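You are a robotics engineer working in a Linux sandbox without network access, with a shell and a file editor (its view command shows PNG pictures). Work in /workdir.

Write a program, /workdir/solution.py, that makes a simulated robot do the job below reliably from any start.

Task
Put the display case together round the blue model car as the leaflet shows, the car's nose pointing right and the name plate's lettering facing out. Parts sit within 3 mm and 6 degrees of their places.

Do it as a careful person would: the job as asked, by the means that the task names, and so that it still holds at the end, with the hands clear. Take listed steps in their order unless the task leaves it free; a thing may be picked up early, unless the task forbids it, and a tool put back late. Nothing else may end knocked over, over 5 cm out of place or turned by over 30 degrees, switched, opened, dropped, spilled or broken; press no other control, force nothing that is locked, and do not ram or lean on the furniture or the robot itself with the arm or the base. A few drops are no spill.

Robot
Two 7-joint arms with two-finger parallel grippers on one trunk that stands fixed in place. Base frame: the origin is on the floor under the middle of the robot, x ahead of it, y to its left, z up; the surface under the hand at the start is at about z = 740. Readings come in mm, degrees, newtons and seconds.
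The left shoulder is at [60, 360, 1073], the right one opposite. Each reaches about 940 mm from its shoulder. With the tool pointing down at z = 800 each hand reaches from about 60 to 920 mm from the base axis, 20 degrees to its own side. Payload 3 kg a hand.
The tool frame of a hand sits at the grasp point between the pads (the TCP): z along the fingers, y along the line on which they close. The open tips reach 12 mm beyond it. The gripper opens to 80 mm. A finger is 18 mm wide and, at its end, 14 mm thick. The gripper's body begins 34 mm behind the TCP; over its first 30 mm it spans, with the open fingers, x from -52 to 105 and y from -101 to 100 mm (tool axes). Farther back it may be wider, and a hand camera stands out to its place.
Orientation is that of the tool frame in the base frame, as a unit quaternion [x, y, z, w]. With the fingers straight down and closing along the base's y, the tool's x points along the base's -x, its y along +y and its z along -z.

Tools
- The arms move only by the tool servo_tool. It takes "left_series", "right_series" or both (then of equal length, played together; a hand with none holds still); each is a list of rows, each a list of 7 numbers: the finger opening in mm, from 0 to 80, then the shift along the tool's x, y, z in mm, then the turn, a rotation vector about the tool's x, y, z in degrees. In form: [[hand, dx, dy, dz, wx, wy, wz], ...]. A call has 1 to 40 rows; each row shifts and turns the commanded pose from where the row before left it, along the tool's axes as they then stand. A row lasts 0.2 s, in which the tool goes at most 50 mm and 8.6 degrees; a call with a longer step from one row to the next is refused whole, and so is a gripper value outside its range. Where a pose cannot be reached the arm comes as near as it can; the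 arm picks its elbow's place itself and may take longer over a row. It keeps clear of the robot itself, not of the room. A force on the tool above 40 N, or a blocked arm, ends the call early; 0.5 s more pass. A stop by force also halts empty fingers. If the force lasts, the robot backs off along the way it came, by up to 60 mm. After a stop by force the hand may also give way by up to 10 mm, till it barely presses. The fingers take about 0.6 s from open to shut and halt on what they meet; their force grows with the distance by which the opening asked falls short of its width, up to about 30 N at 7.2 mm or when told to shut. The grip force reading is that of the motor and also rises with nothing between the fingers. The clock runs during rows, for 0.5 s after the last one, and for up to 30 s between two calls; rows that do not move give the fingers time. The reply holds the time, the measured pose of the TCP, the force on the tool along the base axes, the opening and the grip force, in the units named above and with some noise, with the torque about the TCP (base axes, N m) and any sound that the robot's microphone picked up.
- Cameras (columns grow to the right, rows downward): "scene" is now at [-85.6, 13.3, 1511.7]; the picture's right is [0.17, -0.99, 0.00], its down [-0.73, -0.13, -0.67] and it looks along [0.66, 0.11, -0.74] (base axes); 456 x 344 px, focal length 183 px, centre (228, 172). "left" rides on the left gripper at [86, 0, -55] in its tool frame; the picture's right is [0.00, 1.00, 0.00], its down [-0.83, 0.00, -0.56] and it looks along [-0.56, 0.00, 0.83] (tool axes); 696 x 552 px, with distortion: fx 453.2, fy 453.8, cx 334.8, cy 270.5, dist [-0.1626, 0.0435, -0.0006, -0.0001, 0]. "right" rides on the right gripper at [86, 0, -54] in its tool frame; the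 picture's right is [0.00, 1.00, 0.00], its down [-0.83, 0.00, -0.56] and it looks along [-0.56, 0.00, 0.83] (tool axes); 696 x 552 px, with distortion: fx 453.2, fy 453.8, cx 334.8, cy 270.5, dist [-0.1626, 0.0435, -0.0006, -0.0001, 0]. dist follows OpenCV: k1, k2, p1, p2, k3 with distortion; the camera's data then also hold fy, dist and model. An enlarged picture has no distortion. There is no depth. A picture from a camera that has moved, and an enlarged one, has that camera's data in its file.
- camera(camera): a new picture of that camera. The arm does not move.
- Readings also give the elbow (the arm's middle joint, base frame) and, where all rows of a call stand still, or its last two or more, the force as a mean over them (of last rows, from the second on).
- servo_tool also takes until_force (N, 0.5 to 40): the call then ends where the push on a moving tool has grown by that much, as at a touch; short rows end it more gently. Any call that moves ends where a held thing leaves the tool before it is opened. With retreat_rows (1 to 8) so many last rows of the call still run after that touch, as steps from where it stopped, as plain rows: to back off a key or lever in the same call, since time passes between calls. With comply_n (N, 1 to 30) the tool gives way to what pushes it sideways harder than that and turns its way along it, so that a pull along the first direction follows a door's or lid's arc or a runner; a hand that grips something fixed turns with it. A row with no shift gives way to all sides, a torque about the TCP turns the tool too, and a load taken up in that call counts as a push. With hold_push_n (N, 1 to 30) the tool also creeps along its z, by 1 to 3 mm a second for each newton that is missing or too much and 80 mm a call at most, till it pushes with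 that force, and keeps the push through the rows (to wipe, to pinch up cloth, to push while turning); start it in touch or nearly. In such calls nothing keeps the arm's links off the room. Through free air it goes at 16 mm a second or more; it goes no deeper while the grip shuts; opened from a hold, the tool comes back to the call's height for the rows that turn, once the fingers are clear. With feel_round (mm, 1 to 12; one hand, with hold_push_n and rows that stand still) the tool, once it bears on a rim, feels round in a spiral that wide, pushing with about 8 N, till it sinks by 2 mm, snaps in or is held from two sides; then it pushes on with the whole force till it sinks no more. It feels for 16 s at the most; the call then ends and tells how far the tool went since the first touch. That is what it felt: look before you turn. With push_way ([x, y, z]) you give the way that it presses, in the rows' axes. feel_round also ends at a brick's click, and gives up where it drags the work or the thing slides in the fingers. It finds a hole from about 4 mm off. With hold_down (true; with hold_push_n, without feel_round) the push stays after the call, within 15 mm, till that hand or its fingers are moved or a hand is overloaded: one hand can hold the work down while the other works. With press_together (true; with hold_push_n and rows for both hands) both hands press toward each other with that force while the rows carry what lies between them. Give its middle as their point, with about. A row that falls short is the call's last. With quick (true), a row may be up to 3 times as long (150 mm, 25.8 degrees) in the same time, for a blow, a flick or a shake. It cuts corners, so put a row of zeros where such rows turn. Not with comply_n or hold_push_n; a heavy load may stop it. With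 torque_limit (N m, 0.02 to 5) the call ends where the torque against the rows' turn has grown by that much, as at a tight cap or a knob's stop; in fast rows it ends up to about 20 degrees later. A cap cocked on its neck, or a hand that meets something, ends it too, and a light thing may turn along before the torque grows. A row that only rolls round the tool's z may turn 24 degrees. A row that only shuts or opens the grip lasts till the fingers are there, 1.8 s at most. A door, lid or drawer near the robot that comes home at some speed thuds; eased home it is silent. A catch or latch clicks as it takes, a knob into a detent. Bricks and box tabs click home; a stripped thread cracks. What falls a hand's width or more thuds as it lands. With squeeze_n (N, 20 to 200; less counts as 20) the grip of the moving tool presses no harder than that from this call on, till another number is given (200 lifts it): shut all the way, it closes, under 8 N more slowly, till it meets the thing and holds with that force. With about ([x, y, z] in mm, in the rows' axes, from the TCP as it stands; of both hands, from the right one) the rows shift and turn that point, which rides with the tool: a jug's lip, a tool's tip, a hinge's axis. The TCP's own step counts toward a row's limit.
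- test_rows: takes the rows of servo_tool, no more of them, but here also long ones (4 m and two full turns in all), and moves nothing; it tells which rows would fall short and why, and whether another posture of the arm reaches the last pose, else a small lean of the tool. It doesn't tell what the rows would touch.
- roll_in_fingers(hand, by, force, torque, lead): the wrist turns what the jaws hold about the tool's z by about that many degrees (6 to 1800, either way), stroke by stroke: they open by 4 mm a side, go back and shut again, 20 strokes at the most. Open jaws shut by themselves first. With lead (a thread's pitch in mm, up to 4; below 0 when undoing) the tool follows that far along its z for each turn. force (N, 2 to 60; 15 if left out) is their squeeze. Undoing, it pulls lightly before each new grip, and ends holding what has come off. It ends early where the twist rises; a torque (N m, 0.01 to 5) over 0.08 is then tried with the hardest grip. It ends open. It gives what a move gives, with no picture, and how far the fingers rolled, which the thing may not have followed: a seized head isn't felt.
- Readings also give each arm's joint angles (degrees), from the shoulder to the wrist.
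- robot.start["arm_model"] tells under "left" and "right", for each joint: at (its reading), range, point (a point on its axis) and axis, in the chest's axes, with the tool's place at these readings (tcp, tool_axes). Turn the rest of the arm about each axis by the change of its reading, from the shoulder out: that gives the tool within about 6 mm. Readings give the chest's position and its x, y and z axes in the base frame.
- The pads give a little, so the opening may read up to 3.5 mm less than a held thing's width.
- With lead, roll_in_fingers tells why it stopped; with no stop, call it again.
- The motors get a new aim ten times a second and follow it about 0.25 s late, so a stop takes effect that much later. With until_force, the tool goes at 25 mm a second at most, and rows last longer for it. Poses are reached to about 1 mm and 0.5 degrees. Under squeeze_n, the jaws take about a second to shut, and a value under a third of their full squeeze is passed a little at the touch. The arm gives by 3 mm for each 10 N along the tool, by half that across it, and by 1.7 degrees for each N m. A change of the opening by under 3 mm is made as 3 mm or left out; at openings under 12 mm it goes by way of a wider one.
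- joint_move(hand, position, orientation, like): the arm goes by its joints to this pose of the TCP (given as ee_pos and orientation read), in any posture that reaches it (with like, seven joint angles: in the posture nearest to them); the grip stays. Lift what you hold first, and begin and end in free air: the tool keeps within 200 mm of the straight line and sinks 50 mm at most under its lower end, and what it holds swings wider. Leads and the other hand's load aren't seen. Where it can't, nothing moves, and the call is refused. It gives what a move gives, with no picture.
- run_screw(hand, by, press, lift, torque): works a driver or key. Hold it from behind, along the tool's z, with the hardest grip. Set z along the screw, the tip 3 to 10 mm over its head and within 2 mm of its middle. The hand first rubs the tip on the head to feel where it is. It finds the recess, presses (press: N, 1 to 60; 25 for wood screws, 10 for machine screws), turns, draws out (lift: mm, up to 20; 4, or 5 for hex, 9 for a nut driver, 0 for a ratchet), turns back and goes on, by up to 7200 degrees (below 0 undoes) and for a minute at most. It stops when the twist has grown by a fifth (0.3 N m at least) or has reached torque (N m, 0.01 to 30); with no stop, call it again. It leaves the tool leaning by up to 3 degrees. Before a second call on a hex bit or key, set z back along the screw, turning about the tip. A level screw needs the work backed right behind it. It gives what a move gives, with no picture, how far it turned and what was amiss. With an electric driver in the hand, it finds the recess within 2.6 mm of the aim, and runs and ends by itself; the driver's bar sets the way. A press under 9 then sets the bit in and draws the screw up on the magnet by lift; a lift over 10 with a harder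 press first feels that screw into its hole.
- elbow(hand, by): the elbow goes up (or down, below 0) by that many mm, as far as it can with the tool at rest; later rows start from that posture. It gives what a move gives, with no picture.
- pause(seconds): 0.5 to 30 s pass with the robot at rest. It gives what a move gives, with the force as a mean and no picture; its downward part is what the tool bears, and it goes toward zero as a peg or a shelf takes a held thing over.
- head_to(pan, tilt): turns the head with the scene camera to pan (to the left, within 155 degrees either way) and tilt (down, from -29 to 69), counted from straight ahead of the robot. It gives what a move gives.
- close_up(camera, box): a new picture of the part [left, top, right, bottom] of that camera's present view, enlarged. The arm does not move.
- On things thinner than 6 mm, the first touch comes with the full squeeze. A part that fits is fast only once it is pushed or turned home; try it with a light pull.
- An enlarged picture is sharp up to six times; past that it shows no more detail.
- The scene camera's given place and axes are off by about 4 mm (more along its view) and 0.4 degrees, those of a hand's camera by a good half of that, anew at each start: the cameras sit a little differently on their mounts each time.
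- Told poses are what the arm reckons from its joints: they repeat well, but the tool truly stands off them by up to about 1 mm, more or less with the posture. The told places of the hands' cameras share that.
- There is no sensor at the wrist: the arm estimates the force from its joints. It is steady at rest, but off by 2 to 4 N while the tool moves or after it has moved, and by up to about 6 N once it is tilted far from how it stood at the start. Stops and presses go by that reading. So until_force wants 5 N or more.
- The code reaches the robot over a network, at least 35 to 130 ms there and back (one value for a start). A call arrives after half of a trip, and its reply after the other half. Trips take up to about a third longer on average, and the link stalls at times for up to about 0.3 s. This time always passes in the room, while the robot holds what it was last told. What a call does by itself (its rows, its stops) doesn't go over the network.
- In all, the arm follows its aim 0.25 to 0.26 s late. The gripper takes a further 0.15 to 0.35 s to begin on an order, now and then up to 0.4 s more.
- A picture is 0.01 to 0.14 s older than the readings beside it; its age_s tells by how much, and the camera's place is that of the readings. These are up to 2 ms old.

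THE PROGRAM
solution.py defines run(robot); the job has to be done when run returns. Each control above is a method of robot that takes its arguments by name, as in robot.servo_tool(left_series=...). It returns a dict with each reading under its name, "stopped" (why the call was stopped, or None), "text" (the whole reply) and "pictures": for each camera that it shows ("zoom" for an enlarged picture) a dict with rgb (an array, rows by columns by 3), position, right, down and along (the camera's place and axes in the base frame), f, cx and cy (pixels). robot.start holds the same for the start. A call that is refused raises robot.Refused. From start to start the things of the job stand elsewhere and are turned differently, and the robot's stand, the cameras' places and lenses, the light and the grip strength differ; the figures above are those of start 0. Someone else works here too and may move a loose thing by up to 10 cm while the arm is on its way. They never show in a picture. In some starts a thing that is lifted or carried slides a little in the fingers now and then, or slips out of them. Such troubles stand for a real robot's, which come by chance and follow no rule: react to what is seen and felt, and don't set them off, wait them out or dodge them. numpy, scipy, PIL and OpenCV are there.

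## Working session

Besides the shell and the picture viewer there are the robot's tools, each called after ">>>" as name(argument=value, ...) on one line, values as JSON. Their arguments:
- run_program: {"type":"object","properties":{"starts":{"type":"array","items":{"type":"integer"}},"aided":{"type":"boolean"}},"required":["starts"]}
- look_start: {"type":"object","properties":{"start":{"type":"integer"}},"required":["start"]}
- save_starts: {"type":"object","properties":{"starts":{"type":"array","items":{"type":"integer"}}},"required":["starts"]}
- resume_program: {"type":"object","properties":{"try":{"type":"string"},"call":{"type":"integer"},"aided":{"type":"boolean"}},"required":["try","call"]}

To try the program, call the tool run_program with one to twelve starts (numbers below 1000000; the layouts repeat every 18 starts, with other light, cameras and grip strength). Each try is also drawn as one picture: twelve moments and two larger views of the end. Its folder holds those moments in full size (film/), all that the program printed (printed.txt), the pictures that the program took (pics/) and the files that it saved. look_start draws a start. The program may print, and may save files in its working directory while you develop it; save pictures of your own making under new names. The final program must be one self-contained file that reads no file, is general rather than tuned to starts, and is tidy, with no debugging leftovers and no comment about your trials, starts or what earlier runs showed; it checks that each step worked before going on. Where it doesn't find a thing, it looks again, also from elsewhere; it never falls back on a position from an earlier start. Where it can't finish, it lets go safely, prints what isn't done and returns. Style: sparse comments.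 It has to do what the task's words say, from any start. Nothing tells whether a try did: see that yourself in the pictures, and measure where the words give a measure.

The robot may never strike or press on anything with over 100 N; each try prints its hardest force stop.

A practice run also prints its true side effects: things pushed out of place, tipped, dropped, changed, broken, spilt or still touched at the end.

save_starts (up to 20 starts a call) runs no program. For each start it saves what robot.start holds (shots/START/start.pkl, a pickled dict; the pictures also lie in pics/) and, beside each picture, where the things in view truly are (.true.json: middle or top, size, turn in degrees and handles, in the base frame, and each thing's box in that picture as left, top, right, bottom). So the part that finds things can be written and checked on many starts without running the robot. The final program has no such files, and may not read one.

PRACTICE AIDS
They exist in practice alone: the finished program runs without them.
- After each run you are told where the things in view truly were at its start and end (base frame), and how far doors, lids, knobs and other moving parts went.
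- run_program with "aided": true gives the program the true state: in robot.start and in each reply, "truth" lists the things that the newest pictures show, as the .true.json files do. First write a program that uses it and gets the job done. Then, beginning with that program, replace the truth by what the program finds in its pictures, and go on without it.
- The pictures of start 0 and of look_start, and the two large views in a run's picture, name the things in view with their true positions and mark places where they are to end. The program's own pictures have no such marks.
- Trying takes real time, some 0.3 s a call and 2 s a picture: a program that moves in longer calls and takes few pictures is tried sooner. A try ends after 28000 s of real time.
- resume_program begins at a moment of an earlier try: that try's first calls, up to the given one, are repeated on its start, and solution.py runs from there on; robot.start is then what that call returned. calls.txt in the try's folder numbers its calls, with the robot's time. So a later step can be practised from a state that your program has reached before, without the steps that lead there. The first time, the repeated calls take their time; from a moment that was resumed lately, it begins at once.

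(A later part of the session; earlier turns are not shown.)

```bash
cd /workdir; cat src/c_vision.py src/d_search.py
```

```text
# ---------------------------------------------------------------- vision

FAR = 1e4


class View:
    def __init__(self, picture, mount=np.eye(4)):
        self.rgb = cv2.GaussianBlur(np.asarray(picture["rgb"], np.float32), (0, 0), 0.6)
        u, _, vt = np.linalg.svd(np.array([picture["right"], picture["down"], picture["along"]], float).T)
        self.told = np.eye(4)
        self.told[:3, :3], self.told[:3, 3] = u @ vt, picture["position"]
        self.pose = self.told @ mount
        self.size = np.array(self.rgb.shape[1::-1])
        self.focal = np.array([picture["f"], picture.get("fy") or picture["f"]], float)
        self.centre = np.array([picture["cx"], picture["cy"]], float) - 0.5
        self.dist = np.array(picture["dist"] if picture.get("dist") is not None else np.zeros(5), float)
        self.hands, self.blockers, self.details, self.white = [], [], [], np.ones(3, np.float32)

    def project(self, local):
        """Pixels of points given in the camera's frame."""
        x, y = np.moveaxis(local[..., :2] / np.maximum(local[..., 2:], 1e-3), -1, 0)
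        k1, k2, p1, p2, k3 = self.dist
        r2 = np.minimum(x * x + y * y, 2.0)
        g = 1 + r2 * (k1 + r2 * (k2 + r2 * k3))
        bent = [x * g + 2 * p1 * x * y + p2 * (r2 + 2 * x * x), y * g + p1 * (r2 + 2 * y * y) + 2 * p2 * x * y]
        return np.stack(bent, -1) * self.focal + self.centre

    def pixels(self, points):
        return self.project(apply(inv(self.pose), points))

    def rays(self, pixels):
        flat = (np.asarray(pixels, float) - self.centre) / self.focal
        flat = cv2.undistortPoints(flat.reshape(-1, 1, 2), np.eye(3), self.dist).reshape(-1, 2)
        return unit(np.c_[flat, np.ones(len(flat))]) @ self.pose[:3, :3].T

    def ground(self, pixels, z):
        rays = self.rays(pixels)
        return self.pose[:3, 3] + rays * (z - self.pose[2, 3]) / rays[:, 2:]

    def inside(self, pixels, border=4):
        return ((pixels > border) & (pixels < self.size - 1 - border)).all(-1)

    def shows(self, points, own=None):
        """Which points are in plain sight; own is the thing that they belong to, where it is now."""
        seen = self.inside(self.pixels(points))
        others = [thing for thing in self.blockers if not own or thing.original is not own.original]
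        for thing in self.hands + others + [own] * bool(own):
            if thing.pose is not None:
                boxes = thing.shape.core if thing is own else thing.shape.cover
                seen &= thing.pierced(self.pose[:3, 3], points - self.pose[:3, 3], boxes) > 1
        return seen

    def sample(self, pixels, image=None):
        image = self.rgb if image is None else image
        flat = pixels.reshape(-1, pixels.shape[-2], 2).astype(np.float32)
        values = cv2.remap(image, flat, None, cv2.INTER_LINEAR, borderMode=cv2.BORDER_REPLICATE)
        return values.reshape(pixels.shape[:-1] + image.shape[2:])

    def lattice(self, step):
        return np.stack(np.meshgrid(*(np.arange(step / 2, n, step) - 0.5 for n in self.size)), -1)

    def enlarged(self, image, how=cv2.INTER_LINEAR):
        return cv2.resize(image.astype(np.float32), tuple(self.size.tolist()), interpolation=how)

    def depths(self, things, step=2):
        """For each pixel, how far off the nearest of the things is."""
        pixels = self.lattice(step)
        rays, depth = self.rays(pixels), np.full(pixels.size // 2, FAR)
        for thing in things:
            for boxes in thing.shape.boxes[:, None]:
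                depth = np.minimum(depth, thing.pierced(self.pose[:3, 3], rays, boxes))
        return self.enlarged(depth.reshape(pixels.shape[:2]), cv2.INTER_NEAREST)

    def since(self, earlier, z):
        """A view of only what differs from an earlier one from the same place, of things at about height z."""
        earlier, view = copy.copy(earlier), copy.copy(self)
        earlier.pose = self.pose @ inv(self.told) @ earlier.told
        pixels = self.lattice(8)
        rays = self.rays(pixels)
        points = self.pose[:3, 3] + rays * (z - self.pose[2, 3]) / np.minimum(rays[:, 2:], -0.3)
        flow = self.enlarged(earlier.pixels(points).reshape(pixels.shape) - pixels)
        old, new = np.log(earlier.sample(self.lattice(1) + flow) + 12), np.log(self.rgb + 12)
        gain = np.median(new - old)
        old, new = (np.minimum(image, np.log(255) + min(gain, 0)).astype(np.float32) for image in (old + gain, new))
        low, high = cv2.erode(old, None), cv2.dilate(old, None)
        view.ratio, view.leeway = new - np.clip(new, low, high), (high - low).min(2)
        view.rgb = np.clip(128 + 300 * view.ratio, 0, 255)
        return view

    def crossings(self, pixels, normals, reach, most=5):
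        """Offsets and weights of the clearest edges that cross each normal within reach."""
        steps = np.arange(-reach - 2, reach + 2.1, 0.5)
        sideways = normals[:, ::-1] * (1, -1)
        strip = np.array([self.sample((pixels + k * sideways)[:, None] + steps[:, None] * normals[:, None])
                          for k in (-2, -1, 0, 1, 2)])
        line = strip.mean(0)
        slope = np.linalg.norm(line[:, 2:] - line[:, :-2], axis=2)
        skew = np.linalg.norm(strip[3:].sum(0) - strip[:2].sum(0), axis=2)[:, 1:-1] / 6
        level = np.linalg.norm(line[:, 1:-1], axis=2) + 40
        a, b, c = slope[:, :-2], slope[:, 1:-1], slope[:, 2:]
        contrast = (np.maximum(slope - 2 * skew, 0) / level)[:, 1:-1]
        weight = np.where((b > a) & (b >= c), contrast ** 2 / (contrast ** 2 + 0.03 ** 2), 0)
        offset = steps[2:-2] + 0.25 * np.clip((a - c) / np.minimum(a - 2 * b + c, -1e-6), -1, 1)
        best = np.argsort(-weight, 1)[:, :most]
        return np.take_along_axis(offset, best, 1), np.take_along_axis(weight, best, 1)


class Fit:
    """Moves model edges onto picture edges.

    sights are (view, thing) pairs. vary(x) gives for each the pose of the thing in the camera's
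    frame; x starts from zero and is expected within about sigma.
    """

    def __init__(self, sights, vary, sigma, starts=40):
        self.sights, self.vary, self.sigma = sights, vary, np.asarray(sigma, float)
        self.u = np.zeros(len(self.sigma))
        self.match, self.least, self.count, self.spread, self.matches = 0.0, 0.0, 0, self.sigma, np.zeros(len(sights))
        for n in (starts, 1, 1):
            self.step(n)
        self.x = self.u * self.sigma

    def step(self, starts):
        nudges = np.vstack([np.zeros(len(self.u)), np.eye(len(self.u)) * 0.01])
        poses = [self.vary((self.u + d) * self.sigma) for d in nudges]
        slopes, offsets, weights, owners = [], [], [], []
        for i, (view, thing) in enumerate(self.sights):
            placed = thing.at(view.pose @ poses[0][i])
            edges = thing.shape.edges
            edges = edges[view.shows(apply(placed.pose, edges[:, :3]), placed)]
            if len(edges) < 3:
                continue
            uv = np.array([view.project(apply(p[i], edges[:, :3])) for p in poses])
            normals = unit(view.project(apply(poses[0][i], edges[:, :3] + edges[:, 3:])) - uv[0])[:, ::-1] * (1, -1)
            slope = ((uv[1:] - uv[0]) * normals).sum(2).T / 0.01
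            blur = np.hypot(1, thing.shape.rough * view.focal[0] / apply(poses[0][i], edges[:, :3])[:, 2:])
            reach = np.clip(2.5 * np.median(np.linalg.norm(slope, axis=1)), 5, 40) if starts > 1 else 3 * np.median(blur) + 1
            offset, weight = view.crossings(uv[0], normals, round(reach), 8 if starts > 1 else 3)
            slopes.append(slope / blur), offsets.append(offset / blur), weights.append(weight)
            owners += [i] * len(slope)
        if not slopes:
            return
        slope, offset, weight = map(np.vstack, (slopes, offsets, weights))
        rng = np.random.default_rng(0)
        d = np.vstack([np.zeros(len(self.u)), 1.2 * rng.standard_normal((40 * starts - 40, len(self.u)))])
        coarse = np.clip(0.25 * np.median(np.linalg.norm(slope, axis=1)), 1.5, 4) if starts > 1 else 1.0
        if starts > 1:
            some = rng.permutation(len(slope))[:120]
            miss = offset[some] - (d @ slope[some].T)[..., None]
            score = (weight[some] / (1 + (miss / coarse) ** 2)).max(2).mean(1) - 0.004 * (d ** 2).sum(1)
            d = d[np.r_[0, np.argsort(-score)[:starts]]]
        for width in np.geomspace(coarse, 0.8, 10 if starts > 1 else 5):
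            miss = offset - (d @ slope.T)[..., None]
            near = weight * np.exp(-0.5 * (miss / width) ** 2)
            share = near / (near.sum(2, keepdims=True) + 0.2) / (2 * width) ** 2
            normal = (share.sum(2)[:, None] * slope.T) @ slope + np.eye(len(self.u))
            pull = (share * miss).sum(2) @ slope - self.u - d
            d = d + np.linalg.solve(normal, pull[..., None])[..., 0]
        match = near.max(2).mean(1)
        best = np.argmax(match - 0.004 * ((self.u + d) ** 2).sum(1))
        self.u, self.match, self.count = self.u + d[best], match[best], len(slope)
        counts = np.bincount(owners, minlength=len(self.sights))
        self.matches = np.bincount(owners, near[best].max(1), len(self.sights)) / np.maximum(counts, 1)
        self.least = self.matches[counts > 12].min(initial=self.match)
        self.spread = np.sqrt(np.diag(np.linalg.inv(normal[best]))) * self.sigma


def locate(thing, views, sigma, pivot=None, starts=20, slack=1.2):
    """The thing's pose refined in the views.

    sigma holds shifts and turns in the pivot's frame; earlier views may be off from the last by slack.
    """
    pivot = thing.pose if pivot is None else pivot
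    rest = inv(pivot) @ thing.pose
    before = [inv(view.pose) @ pivot for view in views]

    def vary(x):
        place = twist(x) @ rest
        return [shifted(m @ place, off) for m, off in zip(before, np.r_[x[6:], 0, 0, 0].reshape(-1, 3))]

    fit = Fit([(view, thing) for view in views], vary, np.r_[sigma, [slack] * (3 * len(views) - 3)], starts)
    fit.pose = pivot @ twist(fit.x) @ rest
    return fit


# ---------------------------------------------------------------- search


def find_board(view):
    """Kit frame and score from the green board with the plinth on it, seen from afar."""
    red, green, blue = np.moveaxis(view.rgb + 10, 2, 0)
    tint = np.clip((np.log(green / np.sqrt(red * blue)) - 0.15) / 0.15, -1, 1) * (green > red)
    tint = np.where(green > red, tint, -1).astype(np.float32)
    cells = grid(np.arange(0, 1300, 5), np.arange(-1000, 1000, 5), (0,)).reshape(260, 400, 3)
    x, y = np.meshgrid(np.arange(-260, 261, 5), np.arange(-430, 431, 5), indexing="ij")
    best = (-1.0, None)
    maps = []
    for z in (BOARD, 0):
        pixels = view.pixels(cells + (0, 0, TABLE_HEIGHT - TABLE + z))
        maps.append((view.sample(pixels, tint) * view.inside(pixels)).astype(np.float32))
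    for yaw in range(-30, 31, 2):
        local = apply(pose(yaw=-yaw), np.stack([x, y, 0 * x], -1))
        out = (abs(local - BOARD_BOX[:3]) - BOARD_BOX[3:])[..., :2].max(-1)
        off = (abs(local[..., :2]) - (80, 126)).max(-1)
        board = 1.0 * ((out < 0) & (off > 25)) - 2.0 * ((out > 0) & (out < 30))
        plinth = -3.0 * (off < 0)
        score = sum(cv2.matchTemplate(m, t.astype(np.float32), cv2.TM_CCORR) for m, t in zip(maps, (board, plinth)))
        i, j = np.unravel_index(score.argmax(), score.shape)
        value = score[i, j] / (abs(board).sum() + abs(plinth).sum())
        if value > best[0]:
            best = (value, pose(5.0 * i + 260, 5.0 * j - 570, TABLE_HEIGHT - TABLE, yaw))
    return best


def ramp(value, start, end):
    return np.clip((value - start) / (end - start), 0, 1).astype(np.float32)


def tints(view):
    """How much each pixel looks like each paint."""
    rgb = np.log(view.rgb / view.white + 8)
    red, blue = rgb[..., 0] - rgb[..., 1], rgb[..., 2] - rgb[..., 1]
    around = cv2.medianBlur(np.clip(rgb[..., 2] * 45, 0, 255).astype(np.uint8), 21) / 45
    return {"blue": ramp(blue - red / 2, 0.3, 0.5),
            "gold": ramp(blue, -0.5, -0.75) * ramp(red, -0.35, -0.25),
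            "cyan": ramp(rgb[..., 2] - around, 0.05, 0.2) * ramp(blue, -0.14, -0.06) * ramp(red, 0.06, 0),
            "grey": ramp(red, -0.28, -0.18) * ramp(red - blue, 0.28, 0.18) * ramp(blue, 0.25, 0.15)}


class Search:
    """Finds a thing of unknown pose by its edges and paint in one view."""

    def __init__(self, view, shape):
        self.view, self.shape, self.rng = view, shape, np.random.default_rng(0)
        image = np.log(view.rgb + 30)
        dx, dy = (cv2.Sobel(image, cv2.CV_32F, *d, ksize=3) for d in ((1, 0), (0, 1)))
        self.edges = cv2.Canny(*((1000 * d).astype(np.int16) for d in (dx, dy)), 130, 300, L2gradient=True) > 0
        twice = [cv2.GaussianBlur(v.sum(2), (0, 0), 1.2) for v in (2 * dx * dy, dx * dx - dy * dy)]
        self.angle = np.arctan2(*twice) / 2 + np.pi / 2
        self.distance = np.array([cv2.distanceTransform(
            (~self.edges | (abs(np.sin(self.angle - k * np.pi / 12)) > 0.24)).astype(np.uint8), cv2.DIST_L2, 3)
            for k in range(12)])
        self.tints = tints(view)
        self.open = view.depths(view.hands, 8) == FAR

    def lookup(self, poses, points):
        pixels = self.view.project(points @ poses[:, :3, :3].transpose(0, 2, 1) + poses[:, None, :3, 3])
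        u, v = np.moveaxis(np.clip(pixels + 0.5, 0, self.view.size - 1).astype(int), -1, 0)
        return pixels, v, u, self.view.inside(pixels) & self.open[v, u]

    def painted(self, poses):
        """Share of the paint that shows where the poses want it."""
        shares = []
        for name, points in self.shape.paint.items():
            _, v, u, seen = self.lookup(inv(self.view.pose) @ poses, points)
            shares.append((self.tints[name][v, u] * seen).sum(1) / np.maximum(seen.sum(1), len(points) / 2))
        return np.mean(shares, 0)

    def score(self, poses, edges, blur):
        local = inv(self.view.pose) @ poses
        pixels, v, u, seen = self.lookup(local, edges[:, :3])
        run = self.lookup(local, edges[:, :3] + edges[:, 3:])[0] - pixels
        way = np.round(np.arctan2(run[..., 1], run[..., 0]) * 12 / np.pi).astype(int) % 12
        near = 1 / (1 + (self.distance[way, v, u] / blur) ** 2)
        return np.where(seen, near, 0.25).mean(1) + 0.5 * self.painted(poses)

    def seeds(self, rest, edges, floor, count):
        """Poses that lay a level edge of the resting shape along an edge in the picture."""
        name = list(self.shape.paint)[-1]
        v, u = np.nonzero(self.edges & self.open & (cv2.blur(self.tints[name], (7, 7)) > 0.12))
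        level = edges[abs(edges[:, 3:] @ rest[2, :3]) < 0.3]
        if len(u) < 10:
            return np.zeros((0, 4, 4))
        i = self.rng.integers(len(u), size=count)
        pixels, angle = np.c_[u[i], v[i]], self.angle[v[i], u[i]]
        picked = level[self.rng.integers(len(level), size=count)]
        point, way = picked[:, :3] @ rest[:3, :3].T, picked[:, 3:] @ rest[:3, :3].T
        height = point[:, 2:] - apply(rest, self.shape.corners)[:, 2].min()
        z = floor(self.view.ground(pixels, floor(self.view.pose[None, :3, 3]) + height))[:, None] + height
        at = self.view.ground(pixels, z)
        run = self.view.ground(pixels + np.c_[np.cos(angle), np.sin(angle)], z) - at
        yaw = np.arctan2(run[:, 1], run[:, 0]) - np.arctan2(way[:, 1], way[:, 0]) + np.pi * (np.arange(count) % 2)
        turn = Rotation.from_rotvec(np.outer(yaw, (0, 0, 1))).as_matrix()
        poses = np.tile(np.eye(4), (count, 1, 1))
        poses[:, :3, :3], poses[:, :3, 3] = turn @ rest[:3, :3], at - (turn @ point[..., None])[..., 0]
        return poses

    def shaken(self, poses, size):
        out, n = poses.copy(), len(poses)
        size = size * self.rng.random((n, 1))
        turn = self.rng.standard_normal((n, 3)) * size * 1.5 / self.shape.radius
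        out[:, :3, :3] = Rotation.from_rotvec(turn).as_matrix() @ poses[:, :3, :3]
        out[:, :3, 3] += size * (self.rng.standard_normal((n, 3)) * (1, 1, 0)
                                 + self.rng.standard_normal((n, 1)) * unit(poses[:, :3, 3] - self.view.pose[:3, 3]))
        return out

    def candidates(self, floor, count=12000):
        found = []
        for rest in self.shape.rests:
            points = apply(rest, self.shape.edges[:, :3])
            edges = self.shape.edges[Thing(self.shape, rest).pierced(
                points + (0, 0, 300), np.tile((0.0, 0.0, -300.0), (len(points), 1)), self.shape.core) > 1]
            edges = edges[self.rng.permutation(len(edges))[:70]]
            poses = self.seeds(rest, edges, floor, count)
            if not len(poses):
                continue
            poses = poses[np.argsort(-self.score(poses, edges[:35], 5))[:150]]
            for keep, size, blur in zip((150, 100, 60, 40, 30, 20, 20, 20), np.geomspace(10, 2, 8), np.geomspace(5, 2, 8)):
                tries = self.shaken(poses.repeat(1200 // len(poses), 0), size).reshape(len(poses), -1, 4, 4)
                tries[:, 0] = poses
                scores = self.score(tries.reshape(-1, 4, 4), edges, blur).reshape(len(poses), -1)
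                order = np.argsort(-scores.max(1))[:keep]
                poses, best = tries[order, scores.argmax(1)[order]], scores.max(1)[order]
            found += zip(best, poses)
        return distinct([place for _, place in sorted(found, key=lambda pair: -pair[0])], self.shape)[:6]


class Trace:
    """Finds a thing by covering what has changed in several views with its silhouette.

    old is the thing where it was before; other things that have moved are left out of account.
    """

    def __init__(self, views, old, moved, solid, floor):
        self.views, self.shape, self.floor, self.rng = views, old.shape, floor, np.random.default_rng(0)
        self.signs, self.depths = [], [view.depths(solid) for view in views]
        for view in views:
            hue, light = np.ptp(view.ratio, axis=2), abs(view.ratio).max(2)
            new = np.maximum(ramp(hue - 0.3 * light, 0.015, 0.05), ramp(view.ratio.max(2), 0.3, 0.5))
            same = ramp(light, 0.05, 0.02) * ramp(view.leeway, 0.16, 0.06)
            was, masked = (cv2.blur(1.0 * (view.depths(things) < FAR), (5, 5)) for things in ([old], moved + view.hands))
            self.signs.append(np.where(was > 0.99, same - 0.1 * new, (new - same) * (was < 0.01)) * (masked < 0.01))
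        self.guesses = self.candidates(old.pose)
        self.best = self.score(np.array(self.guesses[:1]), 80, 1.5)[0]

    def score(self, poses, count, blur):
        """The area in the pictures that speaks for each pose, less that which speaks against it."""
        faces = self.shape.skin(count)
        points = faces[:, :3] @ poses[:, :3, :3].transpose(0, 2, 1) + poses[:, None, :3, 3]
        normals = faces[:, 3:] @ poses[:, :3, :3].transpose(0, 2, 1)
        above = points[..., 2] - self.floor(points.reshape(-1, 3)).reshape(points.shape[:2])
        unlikely = np.maximum(-above - 2, 0).mean(1) / 2 + np.maximum(above.min(1) - 30, 0) / 200
        total = -unlikely * abs(faces[:, 3:]).sum()
        for view, signs, depth in zip(self.views, self.signs, self.depths):
            rays, pixels = points - view.pose[:3, 3], view.pixels(points)
            area = np.maximum(-(normals * rays).sum(2), 0) * view.focal.prod() / np.maximum(rays @ view.pose[:3, 2], 50) ** 3
            area *= view.inside(pixels) & (np.linalg.norm(rays, axis=2) < view.sample(pixels, depth) + 6)
            total += (area * view.sample(pixels, cv2.GaussianBlur(signs, (0, 0), blur))).sum(1)
        return total

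    def support(self, place):
        return np.clip(self.score(place[None], 80, 1.5)[0] / self.best, -1, 1)

    def seeds(self, view, signs, count):
        """Poses that put a point of the shape, resting or tilted, on a changed pixel."""
        v, u = np.nonzero(cv2.blur(signs, (5, 5)) > 0.5)
        if not len(u):
            return []
        heights = self.floor(view.pose[None, :3, 3]) - 10 + 90 * self.rng.random((count, 1)) ** 2
        points = view.ground(np.c_[u, v][self.rng.integers(len(u), size=count)], heights)
        turns = (Rotation.from_rotvec(self.rng.random((count, 1)) * (0, 0, 2 * np.pi))
                 * Rotation.from_rotvec(self.rng.standard_normal((count, 3)) * self.rng.random((count, 1)) ** 2))
        poses = np.array(self.shape.rests)[self.rng.integers(len(self.shape.rests), size=count)]
        poses[:, :3, :3] = turns.as_matrix() @ poses[:, :3, :3]
        inner = self.rng.uniform(-0.6, 0.6, (count, 3, 1)) * self.shape.boxes[0, 3:, None]
        poses[:, :3, 3] = points - (poses[:, :3, :3] @ inner)[..., 0]
        return list(poses)

    def shaken(self, poses, size):
        out, n, half = poses.copy(), len(poses), self.shape.boxes[0, 3:]
        steps = size * self.rng.standard_normal((n, 6)) * self.rng.random((n, 1)) * (self.rng.random((n, 6)) < 0.6)
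        out[:, :3, :3] = poses[:, :3, :3] @ Rotation.from_rotvec(steps[:, 3:] / np.sqrt(half @ half - half ** 2)).as_matrix()
        out[:, :3, 3] += steps[:, :3]
        return out

    def candidates(self, old):
        poses = np.array(sum(map(self.seeds, self.views, self.signs, itertools.repeat(4000)), [old]))
        poses = poses[np.argsort(-self.score(poses, 15, 6))[:200]]
        for left in np.linspace(1, 0, 24):
            tries = self.shaken(poses.repeat(1200 // len(poses), 0), 2 * 8 ** left).reshape(len(poses), -1, 4, 4)
            tries[:, 0] = poses
            scores = self.score(tries.reshape(-1, 4, 4), 25 if left > 0.5 else 80, 1.5 * 4 ** left).reshape(len(poses), -1)
            order = np.argsort(-scores.max(1))[:int(12 * 16 ** left)]
            poses = tries[order, scores.argmax(1)[order]]
        return distinct(poses, self.shape)[:4]


def distinct(places, shape):
    kept = []
    for place in places:
        if all(np.any(np.array(apart(place @ turn, other)) > (10, 15)) for other in kept for turn in shape.turns):
            kept.append(place)
    return kept


def plate_evidence(views, place):
    """Above zero where the views bear out lettering on the plate's front and holes in its foot."""
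    def brightness(view, normal, points):
        points, normal = apply(place, points), place[:3, :3] @ normal
        if unit(view.pose[:3, 3] - points.mean(0)) @ normal > 0.35 and view.shows(points, own).mean() > 0.9:
            return np.log(view.sample(view.pixels(points)[None])[0, :, :2].mean(1) + 15)

    own = Thing(PLATE, place)
    own.original = next((thing for thing in views[0].blockers if thing.shape is PLATE), own)
    total = 0.0
    for side in (-1, 1):
        letters, holes = [], []
        for view in views:
            face = brightness(view, (0, side, 0), grid(np.arange(-22, 22), (6.1 * side,), (-2, 0, 2)))
            if face is not None:
                letters.append(abs(np.diff(face.reshape(-1, 3).mean(1))).mean())
            face = brightness(view, (0, 0, side), grid(np.r_[-33:-18, 19:34], (-1, 0, 1), (9.1 * side,)))
            if face is not None:
                ends = face.reshape(2, 15, 3).mean(2)
                holes.append((ends[:, [0, 1, -2, -1]].mean(1) - ends[:, 4:11].min(1)).min())
        for values, limit in ((letters, 0.07), (holes, 0.18)):
            total -= side * np.clip(max(values) / limit - 1, -1, 1) if values else 0
    return total
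```

```bash
cd /workdir; cat src/e_cell.py src/f_find.py
```

```text
# ---------------------------------------------------------------- the work place


class Part(Thing):
    """goal and home are in the kit frame; entry is how far it sinks into its seat."""

    def __init__(self, name, shape, goal, entry, home):
        super().__init__(shape, None)
        self.name, self.goal, self.entry, self.home = name, goal, entry, home
        self.last, self.seated, self.doubts, self.misses = None, False, 0, 0

    def lose(self):
        self.last, self.pose, self.seated = self.last if self.pose is None else self.pose, None, False


class Cell:
    """What is known of the bench, and safe ways for the hands over it."""

    def __init__(self, robot, parts):
        self.robot, self.parts = robot, parts
        self.arms = left, right = Arm(robot, "left"), Arm(robot, "right")
        left.other, right.other = right, left
        self.kit, self.plinth, self.fixed, self.barred = None, None, [], []

    def lay_out(self, kit):
        self.kit = kit
        self.solid = self.bench, self.plinth, self.studs = Thing(BENCH, kit), Thing(PLINTH, kit), Thing(STUDS, kit)
        self.holders = Thing(HOLDERS, kit)
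        self.fixed = [*self.solid, self.holders, Thing(ROOM, kit), Thing(LEAFLET, kit @ pose(223, 0, TABLE, pitch=26.6))]

    def goal(self, part):
        return self.plinth.pose @ part.goal

    def floor(self, points):
        level = np.array(points) * (1, 1, 0) + (0, 0, self.kit[2, 3] + BOARD)
        return self.kit[2, 3] + np.select([thing.covers(level, (0, 0, 1)) for thing in (self.plinth, self.bench)], (0, BOARD), TABLE)

    def things(self, *without):
        return self.fixed + [part for part in self.parts if part.pose is not None and part not in without]

    @staticmethod
    def movers(arm, place, width):
        return [arm.body(place, width)] + ([arm.load.at(place @ arm.held)] if arm.load else [])

    def room(self, arm, place, width=None, without=None):
        """Least clearance of the hand, and of what it carries, at that place."""
        movers = self.movers(arm, place, width)[:1 if without else 2]
        things = self.things(arm.load, without) + [arm.other.body()] * bool(arm.other.load)
        return min(mover.gap(thing) for mover in movers for thing in things)

    @staticmethod
    def spacing(arm, place, other_place):
        """How far apart the two arms are, seen from above."""
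        mine, theirs = (np.linspace(a.shoulder, a.wrist(m), 15)[:, :2] for a, m in ((arm, place), (arm.other, other_place)))
        return np.linalg.norm(mine[:, None] - theirs, axis=2).min()

    def crowded(self, arm, place, gap):
        return self.spacing(arm, place, arm.other.pose) < gap or arm.body(place).gap(arm.other.body()) < 35

    def allowed(self, arm, place):
        return arm.strain(place) < 0.97 and self.spacing(arm, place, self.parking(arm.other)) > 225 and not any(
            a is arm and np.all(np.array(apart(place, m)) < (40, 10)) for a, m in self.barred)

    def go(self, arm, *targets, **options):
        """Moves and tells whether the hand touched something on the way."""
        stopped = arm.move(*targets, **options)
        for hand in self.arms:
            if hand.load and (stopped and "left the tool" in stopped or hand.width < max(hand.hold_width - 6, 1)):
                part, hand.load, hand.grip = hand.load, None, 80.0
                part.lose()
                raise Trouble(f"the {part.name} slipped from the fingers")
        if stopped and "until_force" not in options:
            raise Trouble(f"the {arm.name} arm was stopped: {stopped}")
        return bool(stopped)

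    def shaft(self, arm, place, width):
        """The place, or one beside it from which the way straight up is clearer."""
        def tightness(foot):
            way = arm.line(place, foot, 12, 10) + arm.line(foot, raised(foot, 130), 12, 10)
            return sum(max(0, 10 - self.room(arm, m, width)) ** 2 for m in way)

        feet = [place]
        if tightness(place):
            feet += [shifted(place, apply(pose(yaw=yaw), (25, 0, 0))) for yaw in range(0, 360, 45)]
        return min(feet, key=tightness)

    def route(self, arm, target):
        """The lowest way to the target that keeps clear of everything, also of what may have moved or slid."""
        start, width = arm.aim, None if arm.load else max(arm.width, arm.grip)

        def clear(way, need):
            return all(self.room(arm, m, width) > need for a, b in chain(way) for m in arm.line(a, b, 20, 10))

        def aloft(a, b, margin):
            lowest = min(mover.heights()[0] for m in (a, b) for mover in self.movers(arm, m, width))
            return lowest > self.kit[2, 3] + 35 and clear([a, b], margin)

        margins = (35, 20, 8) if arm.load else (20, 8)
        if max(apart(start, target)) < 15 or aloft(start, target, margins[0]):
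            return [target]
        leave, enter = self.shaft(arm, start, width), self.shaft(arm, target, width)
        for margin, z in itertools.product(margins, max(start[2, 3], target[2, 3]) + np.arange(0, 300, 20)):
            up, over = at_height(leave, z), at_height(enter, z)
            if max(arm.strain(up), arm.strain(over)) < max(0.99, arm.strain(start) + 0.01) and aloft(up, over, margin):
                if clear([start, leave, up], min(1, self.room(arm, start, width) - 1)) and clear([over, enter, target], 0):
                    return [b for a, b in chain([start, leave, up, over, enter, target]) if max(apart(a, b)) > 0.01]
        self.barred.append((arm, target))
        raise Trouble(f"no clear way for the {arm.name} hand")

    def travel(self, arm, target):
        """Goes to the target; where the arm's posture does not let it, by way of its parking place."""
        arm.correct(inv(arm.offset))
        for _ in range(2):
            targets, other = self.route(arm, target), arm.other
            if not other.load and any(self.crowded(arm, m, 300) for m in arm.way(targets, 50, 30)):
                self.park(other)
            if self.follow(arm, targets) and np.all(np.array(apart(arm.pose, target)) < (6, 3)):
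                return
            log("PRINT short", arm.name, arm.split(arm.aim), arm.split(target), arm.joints)  #D
            self.park(arm)
        self.barred.append((arm, target))
        raise Trouble(f"the {arm.name} arm fell short")

    def follow(self, arm, targets):
        """Goes there with the elbow turned so that it keeps off the wall and does not drift."""
        links, way = arm.links, arm.way(targets, 40, 10)

        def rate(swing):
            postures = np.array(list(itertools.accumulate(way, links.toward, initial=(swing or [arm.joints])[-1])))
            near = self.kit[1, 3] + WALL + ELBOW_ROOM - min(links.state(q)[2][1] for q in [*swing, *postures[1:]])
            wound = np.maximum(abs(postures - links.middle) - links.span + 8, 0).max(0).sum()
            return max(near, 0) + min(wound, 30) / 3 + max(abs(postures[-1, 2]) - 30, 0) / 3 + len(swing), near, swing

        cost, near, swing = rate([])
        if cost > 5:
            swings = [links.swing(arm.joints, sign) for sign in (1, -1)]
            options = [rate(swing[:n]) for swing in swings for n in (1, 2, 3, 4, 6, 8) if n <= len(swing)]
            _, near, swing = min([(cost, near, [])] + options, key=lambda option: option[0])
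        if swing or near > 0: log("follow", arm.name, len(way), near, cost, len(swing), arm.joints)  #D
        if swing and (near < 15 or len(way) < 4):
            for joints in swing[::-2][::-1]:
                arm.take_posture(joints, arm.aim)
            near = rate([])[1]
        if near > 15 and len(way) > 3:
            return all(self.follow(arm, [m]) for m in (targets if targets[1:] else [way[len(way) // 2]] + targets))
        if near > 25 or not arm.reaches(targets):
            return False
        self.go(arm, *targets)
        return True

    def parking(self, arm):
        return tool(430, self.kit[1, 3] + 20 + 410 * arm.side, self.kit[2, 3] + 250)

    def park(self, arm):
        place = self.parking(arm)
        if apart(arm.aim, place)[0] > 20 and not self.follow(arm, self.route(arm, place)):
            foot = self.shaft(arm, arm.aim, None)
            self.go(arm, foot, at_height(foot, place[2, 3]))
            arm.take_posture(arm.easy, place)

    def look(self, arm, box=None):
        if box is None:
            view = View(arm.call("camera", camera=arm.name)["pictures"][arm.name], arm.mount)
        else:
            view = View(arm.call("close_up", camera=arm.name, box=box)["pictures"]["zoom"], arm.mount)
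        view.pose, view.white = arm.offset @ view.pose, arm.white
        view.hands, view.blockers = [a.body() for a in self.arms], [self.plinth, self.holders] + self.parts
        keep(self, arm, view)  #D
        return view

    def anchored(self, arm, details=()):
        """A look, enlarged at the given points, that also sets the arm's reckoning right by the plinth and its posts."""
        view = self.look(arm)
        for pixel in map(view.pixels, details):
            if view.inside(pixel, 30):
                corner = np.clip(pixel - view.size / 9, 0, view.size * 7 / 9)
                view.details.append(self.look(arm, np.r_[corner, corner + view.size * 2 / 9].astype(int).tolist()))
        marks = [self.plinth] + [part for part in self.parts if part.seated and part.shape is POST]
        marks += [self.studs] * bool(arm.load and arm.load.shape is PLATE)
        pivot = pose(*view.ground([view.centre], self.kit[2, 3])[0])
        sights = list(itertools.product([view] + view.details, marks))
        chains = [(inv(seen.pose) @ pivot, inv(pivot) @ mark.pose) for seen, mark in sights]
        fit = Fit(sights, lambda x: [near @ twist(x) @ rest for near, rest in chains], (1.8, 1.8, 1.5, 0.25, 0.25, 0.4), 15)
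        view.doubt = np.full(3, 2.0)
        log("anchor", arm.name, fit.count, fit.match, fit.x, fit.spread[:3])  #D
        if fit.count > 25 and fit.match > 0.37:
            view.doubt = 2 * fit.spread[:3] + 0.2
            shift = pivot @ inv(twist(fit.x)) @ inv(pivot)
            for seen in [view] + view.details:
                seen.pose = shift @ seen.pose
            arm.correct(shift)
        elif fit.count > 150:
            self.track_plinth(view)
        return view

    def track_plinth(self, view):
        fit = locate(self.plinth, [view], (10, 10, 1.5, 0.1, 0.1, 3), starts=80)
        log("track", fit.match, fit.x)  #D
        if fit.match > 0.45 and np.abs(fit.x[[0, 1, 5]] * (1, 1, 2)).max() > 4:
            shift = self.plinth.pose @ pose(*fit.x[:2], 0, fit.x[5]) @ inv(self.plinth.pose)
            for thing in [self.plinth, self.studs] + [part for part in self.parts if part.seated]:
                thing.pose = shift @ thing.pose
            raise Trouble("the plinth has moved")

    def visit(self, points, distance, arms=None, unlike=(), part=None):
        """Takes a hand to where it sees the points of the part well, from another side than the given views."""
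        middle, options = points.mean(0), []
        _, sizes, axes = np.linalg.svd((points - middle)[:, :2], full_matrices=False)
        others = unit(np.reshape([view.pose[:2, 2] for view in unlike], (-1, 2)))
        blockers = [self.plinth] + [thing for thing in self.parts if thing.pose is not None and thing is not part]
        for arm, yaw, lean, far in itertools.product(arms or self.arms, range(0, 360, 30), (0, 20), (1, 1.35, 1.8)):
            place = pose(*middle, yaw, -lean) @ tool(86 - 0.56 * far * distance, 0, 0.83 * far * distance - 55)
            if not self.allowed(arm, place) or arm.other.load and self.crowded(arm, place, 240):
                continue
            eye = copy.copy(arm.eye)
            eye.pose, eye.blockers = place @ arm.camera, blockers
            eye.hands = [arm.body(place)] + [arm.other.body()] * bool(arm.other.load)
            seen, way = eye.shows(points).mean(), unit(eye.pose[:2, 2])
            score = (seen - 0.4 * (far - 1) - lean / 400 + 0.4 * (1 - sizes[1] / sizes[0]) * abs(way @ axes[1])
                     - sum(0.3 * max(0, alike) ** 2 + 0.5 * (alike > 0.8) for alike in others @ way)
                     - max(0, arm.strain(place) - 0.8) - apart(arm.aim, place)[0] / 3000
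                     - abs(arm.split(place)[6] - arm.split(arm.aim)[6]) / 1500)
            options += [(score, arm, place)] * bool(seen > 0.25)
        for _, arm, place in sorted(options, key=lambda option: -option[0]):
            if self.room(arm, place) > 30 and (not arm.other.load or arm.reaches(self.route(arm, place))):
                self.travel(arm, place)
                return arm
        raise Trouble("no place to look from")


# ---------------------------------------------------------------- finding things


class Scout(Cell):
    def __init__(self, robot, parts):
        super().__init__(robot, parts)
        self.before, self.were = [], {}

    def survey(self):
        """Finds the kit from afar, then sets up both hand cameras on it."""
        reply = self.robot.start
        for pan, tilt in ((0, 50), (30, 45), (-30, 45), (0, 35), (None, None)):
            score, kit = find_board(View(reply["pictures"]["scene"]))
            if score > 0.4:
                break
            if pan is None:
                raise Trouble("the project board was not found")
            self.robot.head_to(pan=pan, tilt=tilt)
            reply = self.robot.camera(camera="scene")
        self.lay_out(kit)
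        for arm in self.arms:
            self.set_up(arm)
        for arm in self.arms:
            self.measure_plinth(arm)

    def set_up(self, arm):
        """Finds how the camera sits on the hand from the fingers that it sees."""
        arm.mount, arm.white = np.eye(4), np.ones(3, np.float32)
        arm.eye = View(self.robot.start["pictures"][arm.name])
        arm.camera = inv(arm.pose) @ arm.eye.told

    def measure_plinth(self, arm):
        arm.grip = 80.0
        self.travel(arm, self.kit @ tool(-45, 60 * arm.side, 175, -20 * arm.side))
        for place in (self.kit @ tool(-60, 0, 220), self.kit @ tool(-40, 40 * arm.side, 150, -45 * arm.side), None):
            view = self.look(arm)
            pads = Thing(PADS, arm.pose)
            bare = copy.copy(view)
            bare.hands = bare.blockers = []
            first = copy.copy(arm.eye)
            first.pose = view.told
            fingers = Fit([(first, pads), (bare, pads)], lambda x: [inv(twist(x)) @ inv(view.told) @ arm.pose] * 2,
                          (2, 2, 4, 0.1, 0.1, 0.15))
            view.pose = view.told @ twist(fingers.x)
            fit = locate(self.plinth, [view], (12, 10, 3, 0.1, 0.1, 2), starts=80)
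            log("plinth", arm.name, fingers.matches, fingers.x, fit.match, fit.x)  #D
            if fingers.match > 0.45 and fit.match > 0.45:
                break
            if place is None:
                raise Trouble("the plinth was not found")
            self.travel(arm, place)
        arm.mount = twist(fingers.x)
        arm.camera = inv(arm.pose) @ view.pose
        felt = apply(fit.pose, grid(np.linspace(-5, 25, 6), np.linspace(-90, 90, 30), (0,)))
        colour = np.median(view.sample(view.pixels(felt)[None])[0], 0)
        arm.white = colour / colour[1]
        share = 1 if arm is self.arms[0] else 0.5
        self.lay_out(self.kit @ pose(*fit.x[:3] * share, fit.x[5] * share))

    def laid_flat(self, part, place, view):
        """The ways in which the part can lie level on the bench so that it shows at about that place."""
        for level in part.shape.levelled(place):
            z = self.floor(place[None, :3, 3])[0] - part.at(level).heights()[0]
            yield shifted(level, view.ground(view.pixels(place[None, :3, 3]), z)[0])

    def overlook(self, arm, start, end):
        """Pictures of the ground that a part is to be carried over, to find it by if it falls."""
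        self.park(arm.other)
        self.before, self.were = [], {part: part.pose for part in self.parts}
        for share in (0.7, 0.35, 0.1):
            area = start + share * (end - start) + grid(np.linspace(-100, 100, 7), np.linspace(-100, 100, 7), (0,))
            area[:, 2] = self.floor(area) + 3
            with contextlib.suppress(Trouble):
                self.visit(area, 310, [arm], [view for _, _, view in self.before])
                self.before.append((arm, arm.aim, self.anchored(arm)))

    def trace(self, part):
        """What has changed in those pictures, if the part was in them; else None."""
        old = self.were.get(part)
        if old is None or not any(view.inside(view.pixels(old[:3, 3])) for _, _, view in self.before):
            return None
        views = []
        for arm, place, earlier in self.before:
            with contextlib.suppress(Trouble):
                self.park(arm.other)
                self.travel(arm, place)
                views.append(self.anchored(arm).since(earlier, self.kit[2, 3] - 10))
        others = [other for other in self.parts if other is not part]
        moved = [other.at(place) for other in others for place in (other.pose, self.were[other])
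                 if place is not None and other.pose is not self.were[other]]
        solid = [self.plinth, self.holders] + [other for other in others if other.pose is not None and other.shape.opaque]
        trace = Trace(views, part.at(old), moved, solid, self.floor)
        log("trace", part.name, trace.best, untwist(inv(self.kit) @ trace.guesses[0]))  #D
        return trace if trace.best > 400 else None

    def misfit(self, part):
        """How far the part is from its place, in mm; two degrees count as one mm."""
        goal = self.goal(part)
        return min(np.max(np.array(apart(part.pose @ turn, goal)) / (1, 2)) for turn in part.shape.turns)

    def possible(self, part):
        """Whether the part would rest on something there and not be where something else is."""
        others = [other for other in self.parts if other.pose is not None and other is not part.original]
        gap = min(part.gap(thing) for thing in [*self.solid, *others])
        return self.misfit(part) < 2.5 or (
            gap > -4 - part.shape.radius / 20 and min(gap, part.gap(self.holders)) < 8
            and apply(inv(self.kit), part.pose[:3, 3])[0] < 290
            and all(other.covers(part.points(), 1.5).mean() < 0.4 for other in others))

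    def recognise(self, part, views, guesses=(), trace=None):
        """The pose that fits the views best and is possible at all, or None."""
        search = Search(views[-1], part.shape)
        best = (0.0, None)
        for guess in list(guesses) + search.candidates(self.floor):
            free = locate(part.model(guess), views, (4, 4, 4, 3, 3, 3), starts=10)
            fits = [(free, 0.0)] + [(locate(part.model(flat), views, (3, 3, 0.8, 0.1, 0.1, 3), pose(*flat[:3, 3]), 10), 0.06)
                                    for flat in self.laid_flat(part, free.pose, views[-1])]
            for fit, bonus in fits:
                paint = search.painted(fit.pose[None])[0]
                backing = trace.support(fit.pose) if trace else paint
                score = fit.match + 0.3 * backing + bonus
                shown = backing > 0.5 if trace and part.shape in PANES else fit.matches[-1] > 0.4 and min(paint, backing) > 0.2
                if fit.count > 25 and shown and score > best[0] and self.possible(part.at(fit.pose)):
                    best = (score, fit.pose)
                    note = (fit.matches, paint, backing, bonus)  #D
        log("recognise", part.name, *((note, untwist(inv(self.kit) @ best[1])) if best[0] else ()))  #D
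        return best[1] if best[0] > 0.6 else None

    def confirm(self, part, guesses, far, trace=None):
        """Looks closely at where the part seems to be, and takes its pose if it is there."""
        close = []
        for _ in range(3):
            arm = self.visit(part.at(guesses[0]).points(), max(190, 2 * part.shape.radius), unlike=close + far * (not trace), part=part)
            close.append(self.anchored(arm))
            place = self.recognise(part, far + close if trace and part.shape in PANES else (far + close)[-2:], guesses, trace)
            if place is None and not trace:
                break
            guesses = guesses if place is None else [place]
            if place is None or trace and len(close) < 2:
                continue
            if part.shape is PLATE:
                ways = [place @ turn for turn in LONG_PANE.turns]
                evidence = np.array([plate_evidence(close, way) for way in ways])
                place = ways[evidence.argmax()]
                log("evidence", evidence)  #D
                if np.diff(np.sort(evidence))[-1] < 1:
                    continue
            part.pose = place
            return True
        return False

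    def find(self, part):
        """Looks for what has changed, then where the part was last, then over the whole bench."""
        trace = self.trace(part)
        with contextlib.suppress(Trouble):
            rolls = (0, 30, 60) if part.shape is POST else (0,)
            if trace and self.confirm(part, [guess @ pose(yaw=roll) for guess in trace.guesses for roll in rolls],
                                      trace.views * (part.shape in PANES), trace):
                return
        last = apply(inv(self.kit), part.last[:3, 3]) if part.last is not None else part.home[:3, 3]
        tiles = sorted(grid((-110, 70), np.arange(-500, 501, 200), (0,)), key=lambda p: np.linalg.norm(p - last))
        guesses, far = [self.were[part]] if self.were.get(part) is not None else [], []
        for i, (x, y, _) in enumerate([last, last] + tiles + tiles):
            area = apply(self.kit, grid(x + np.linspace(-110, 110, 5), y + np.linspace(-110, 110, 5), (BOARD,)))
            with contextlib.suppress(Trouble):
                far = [self.anchored(self.visit(area, 340, unlike=far if i == 1 or i > 13 else ()))]
                place = self.recognise(part, far, guesses)
                if place is not None and self.confirm(part, [place], far):
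                    return
        raise Failure(f"the {part.name} was not found")
```

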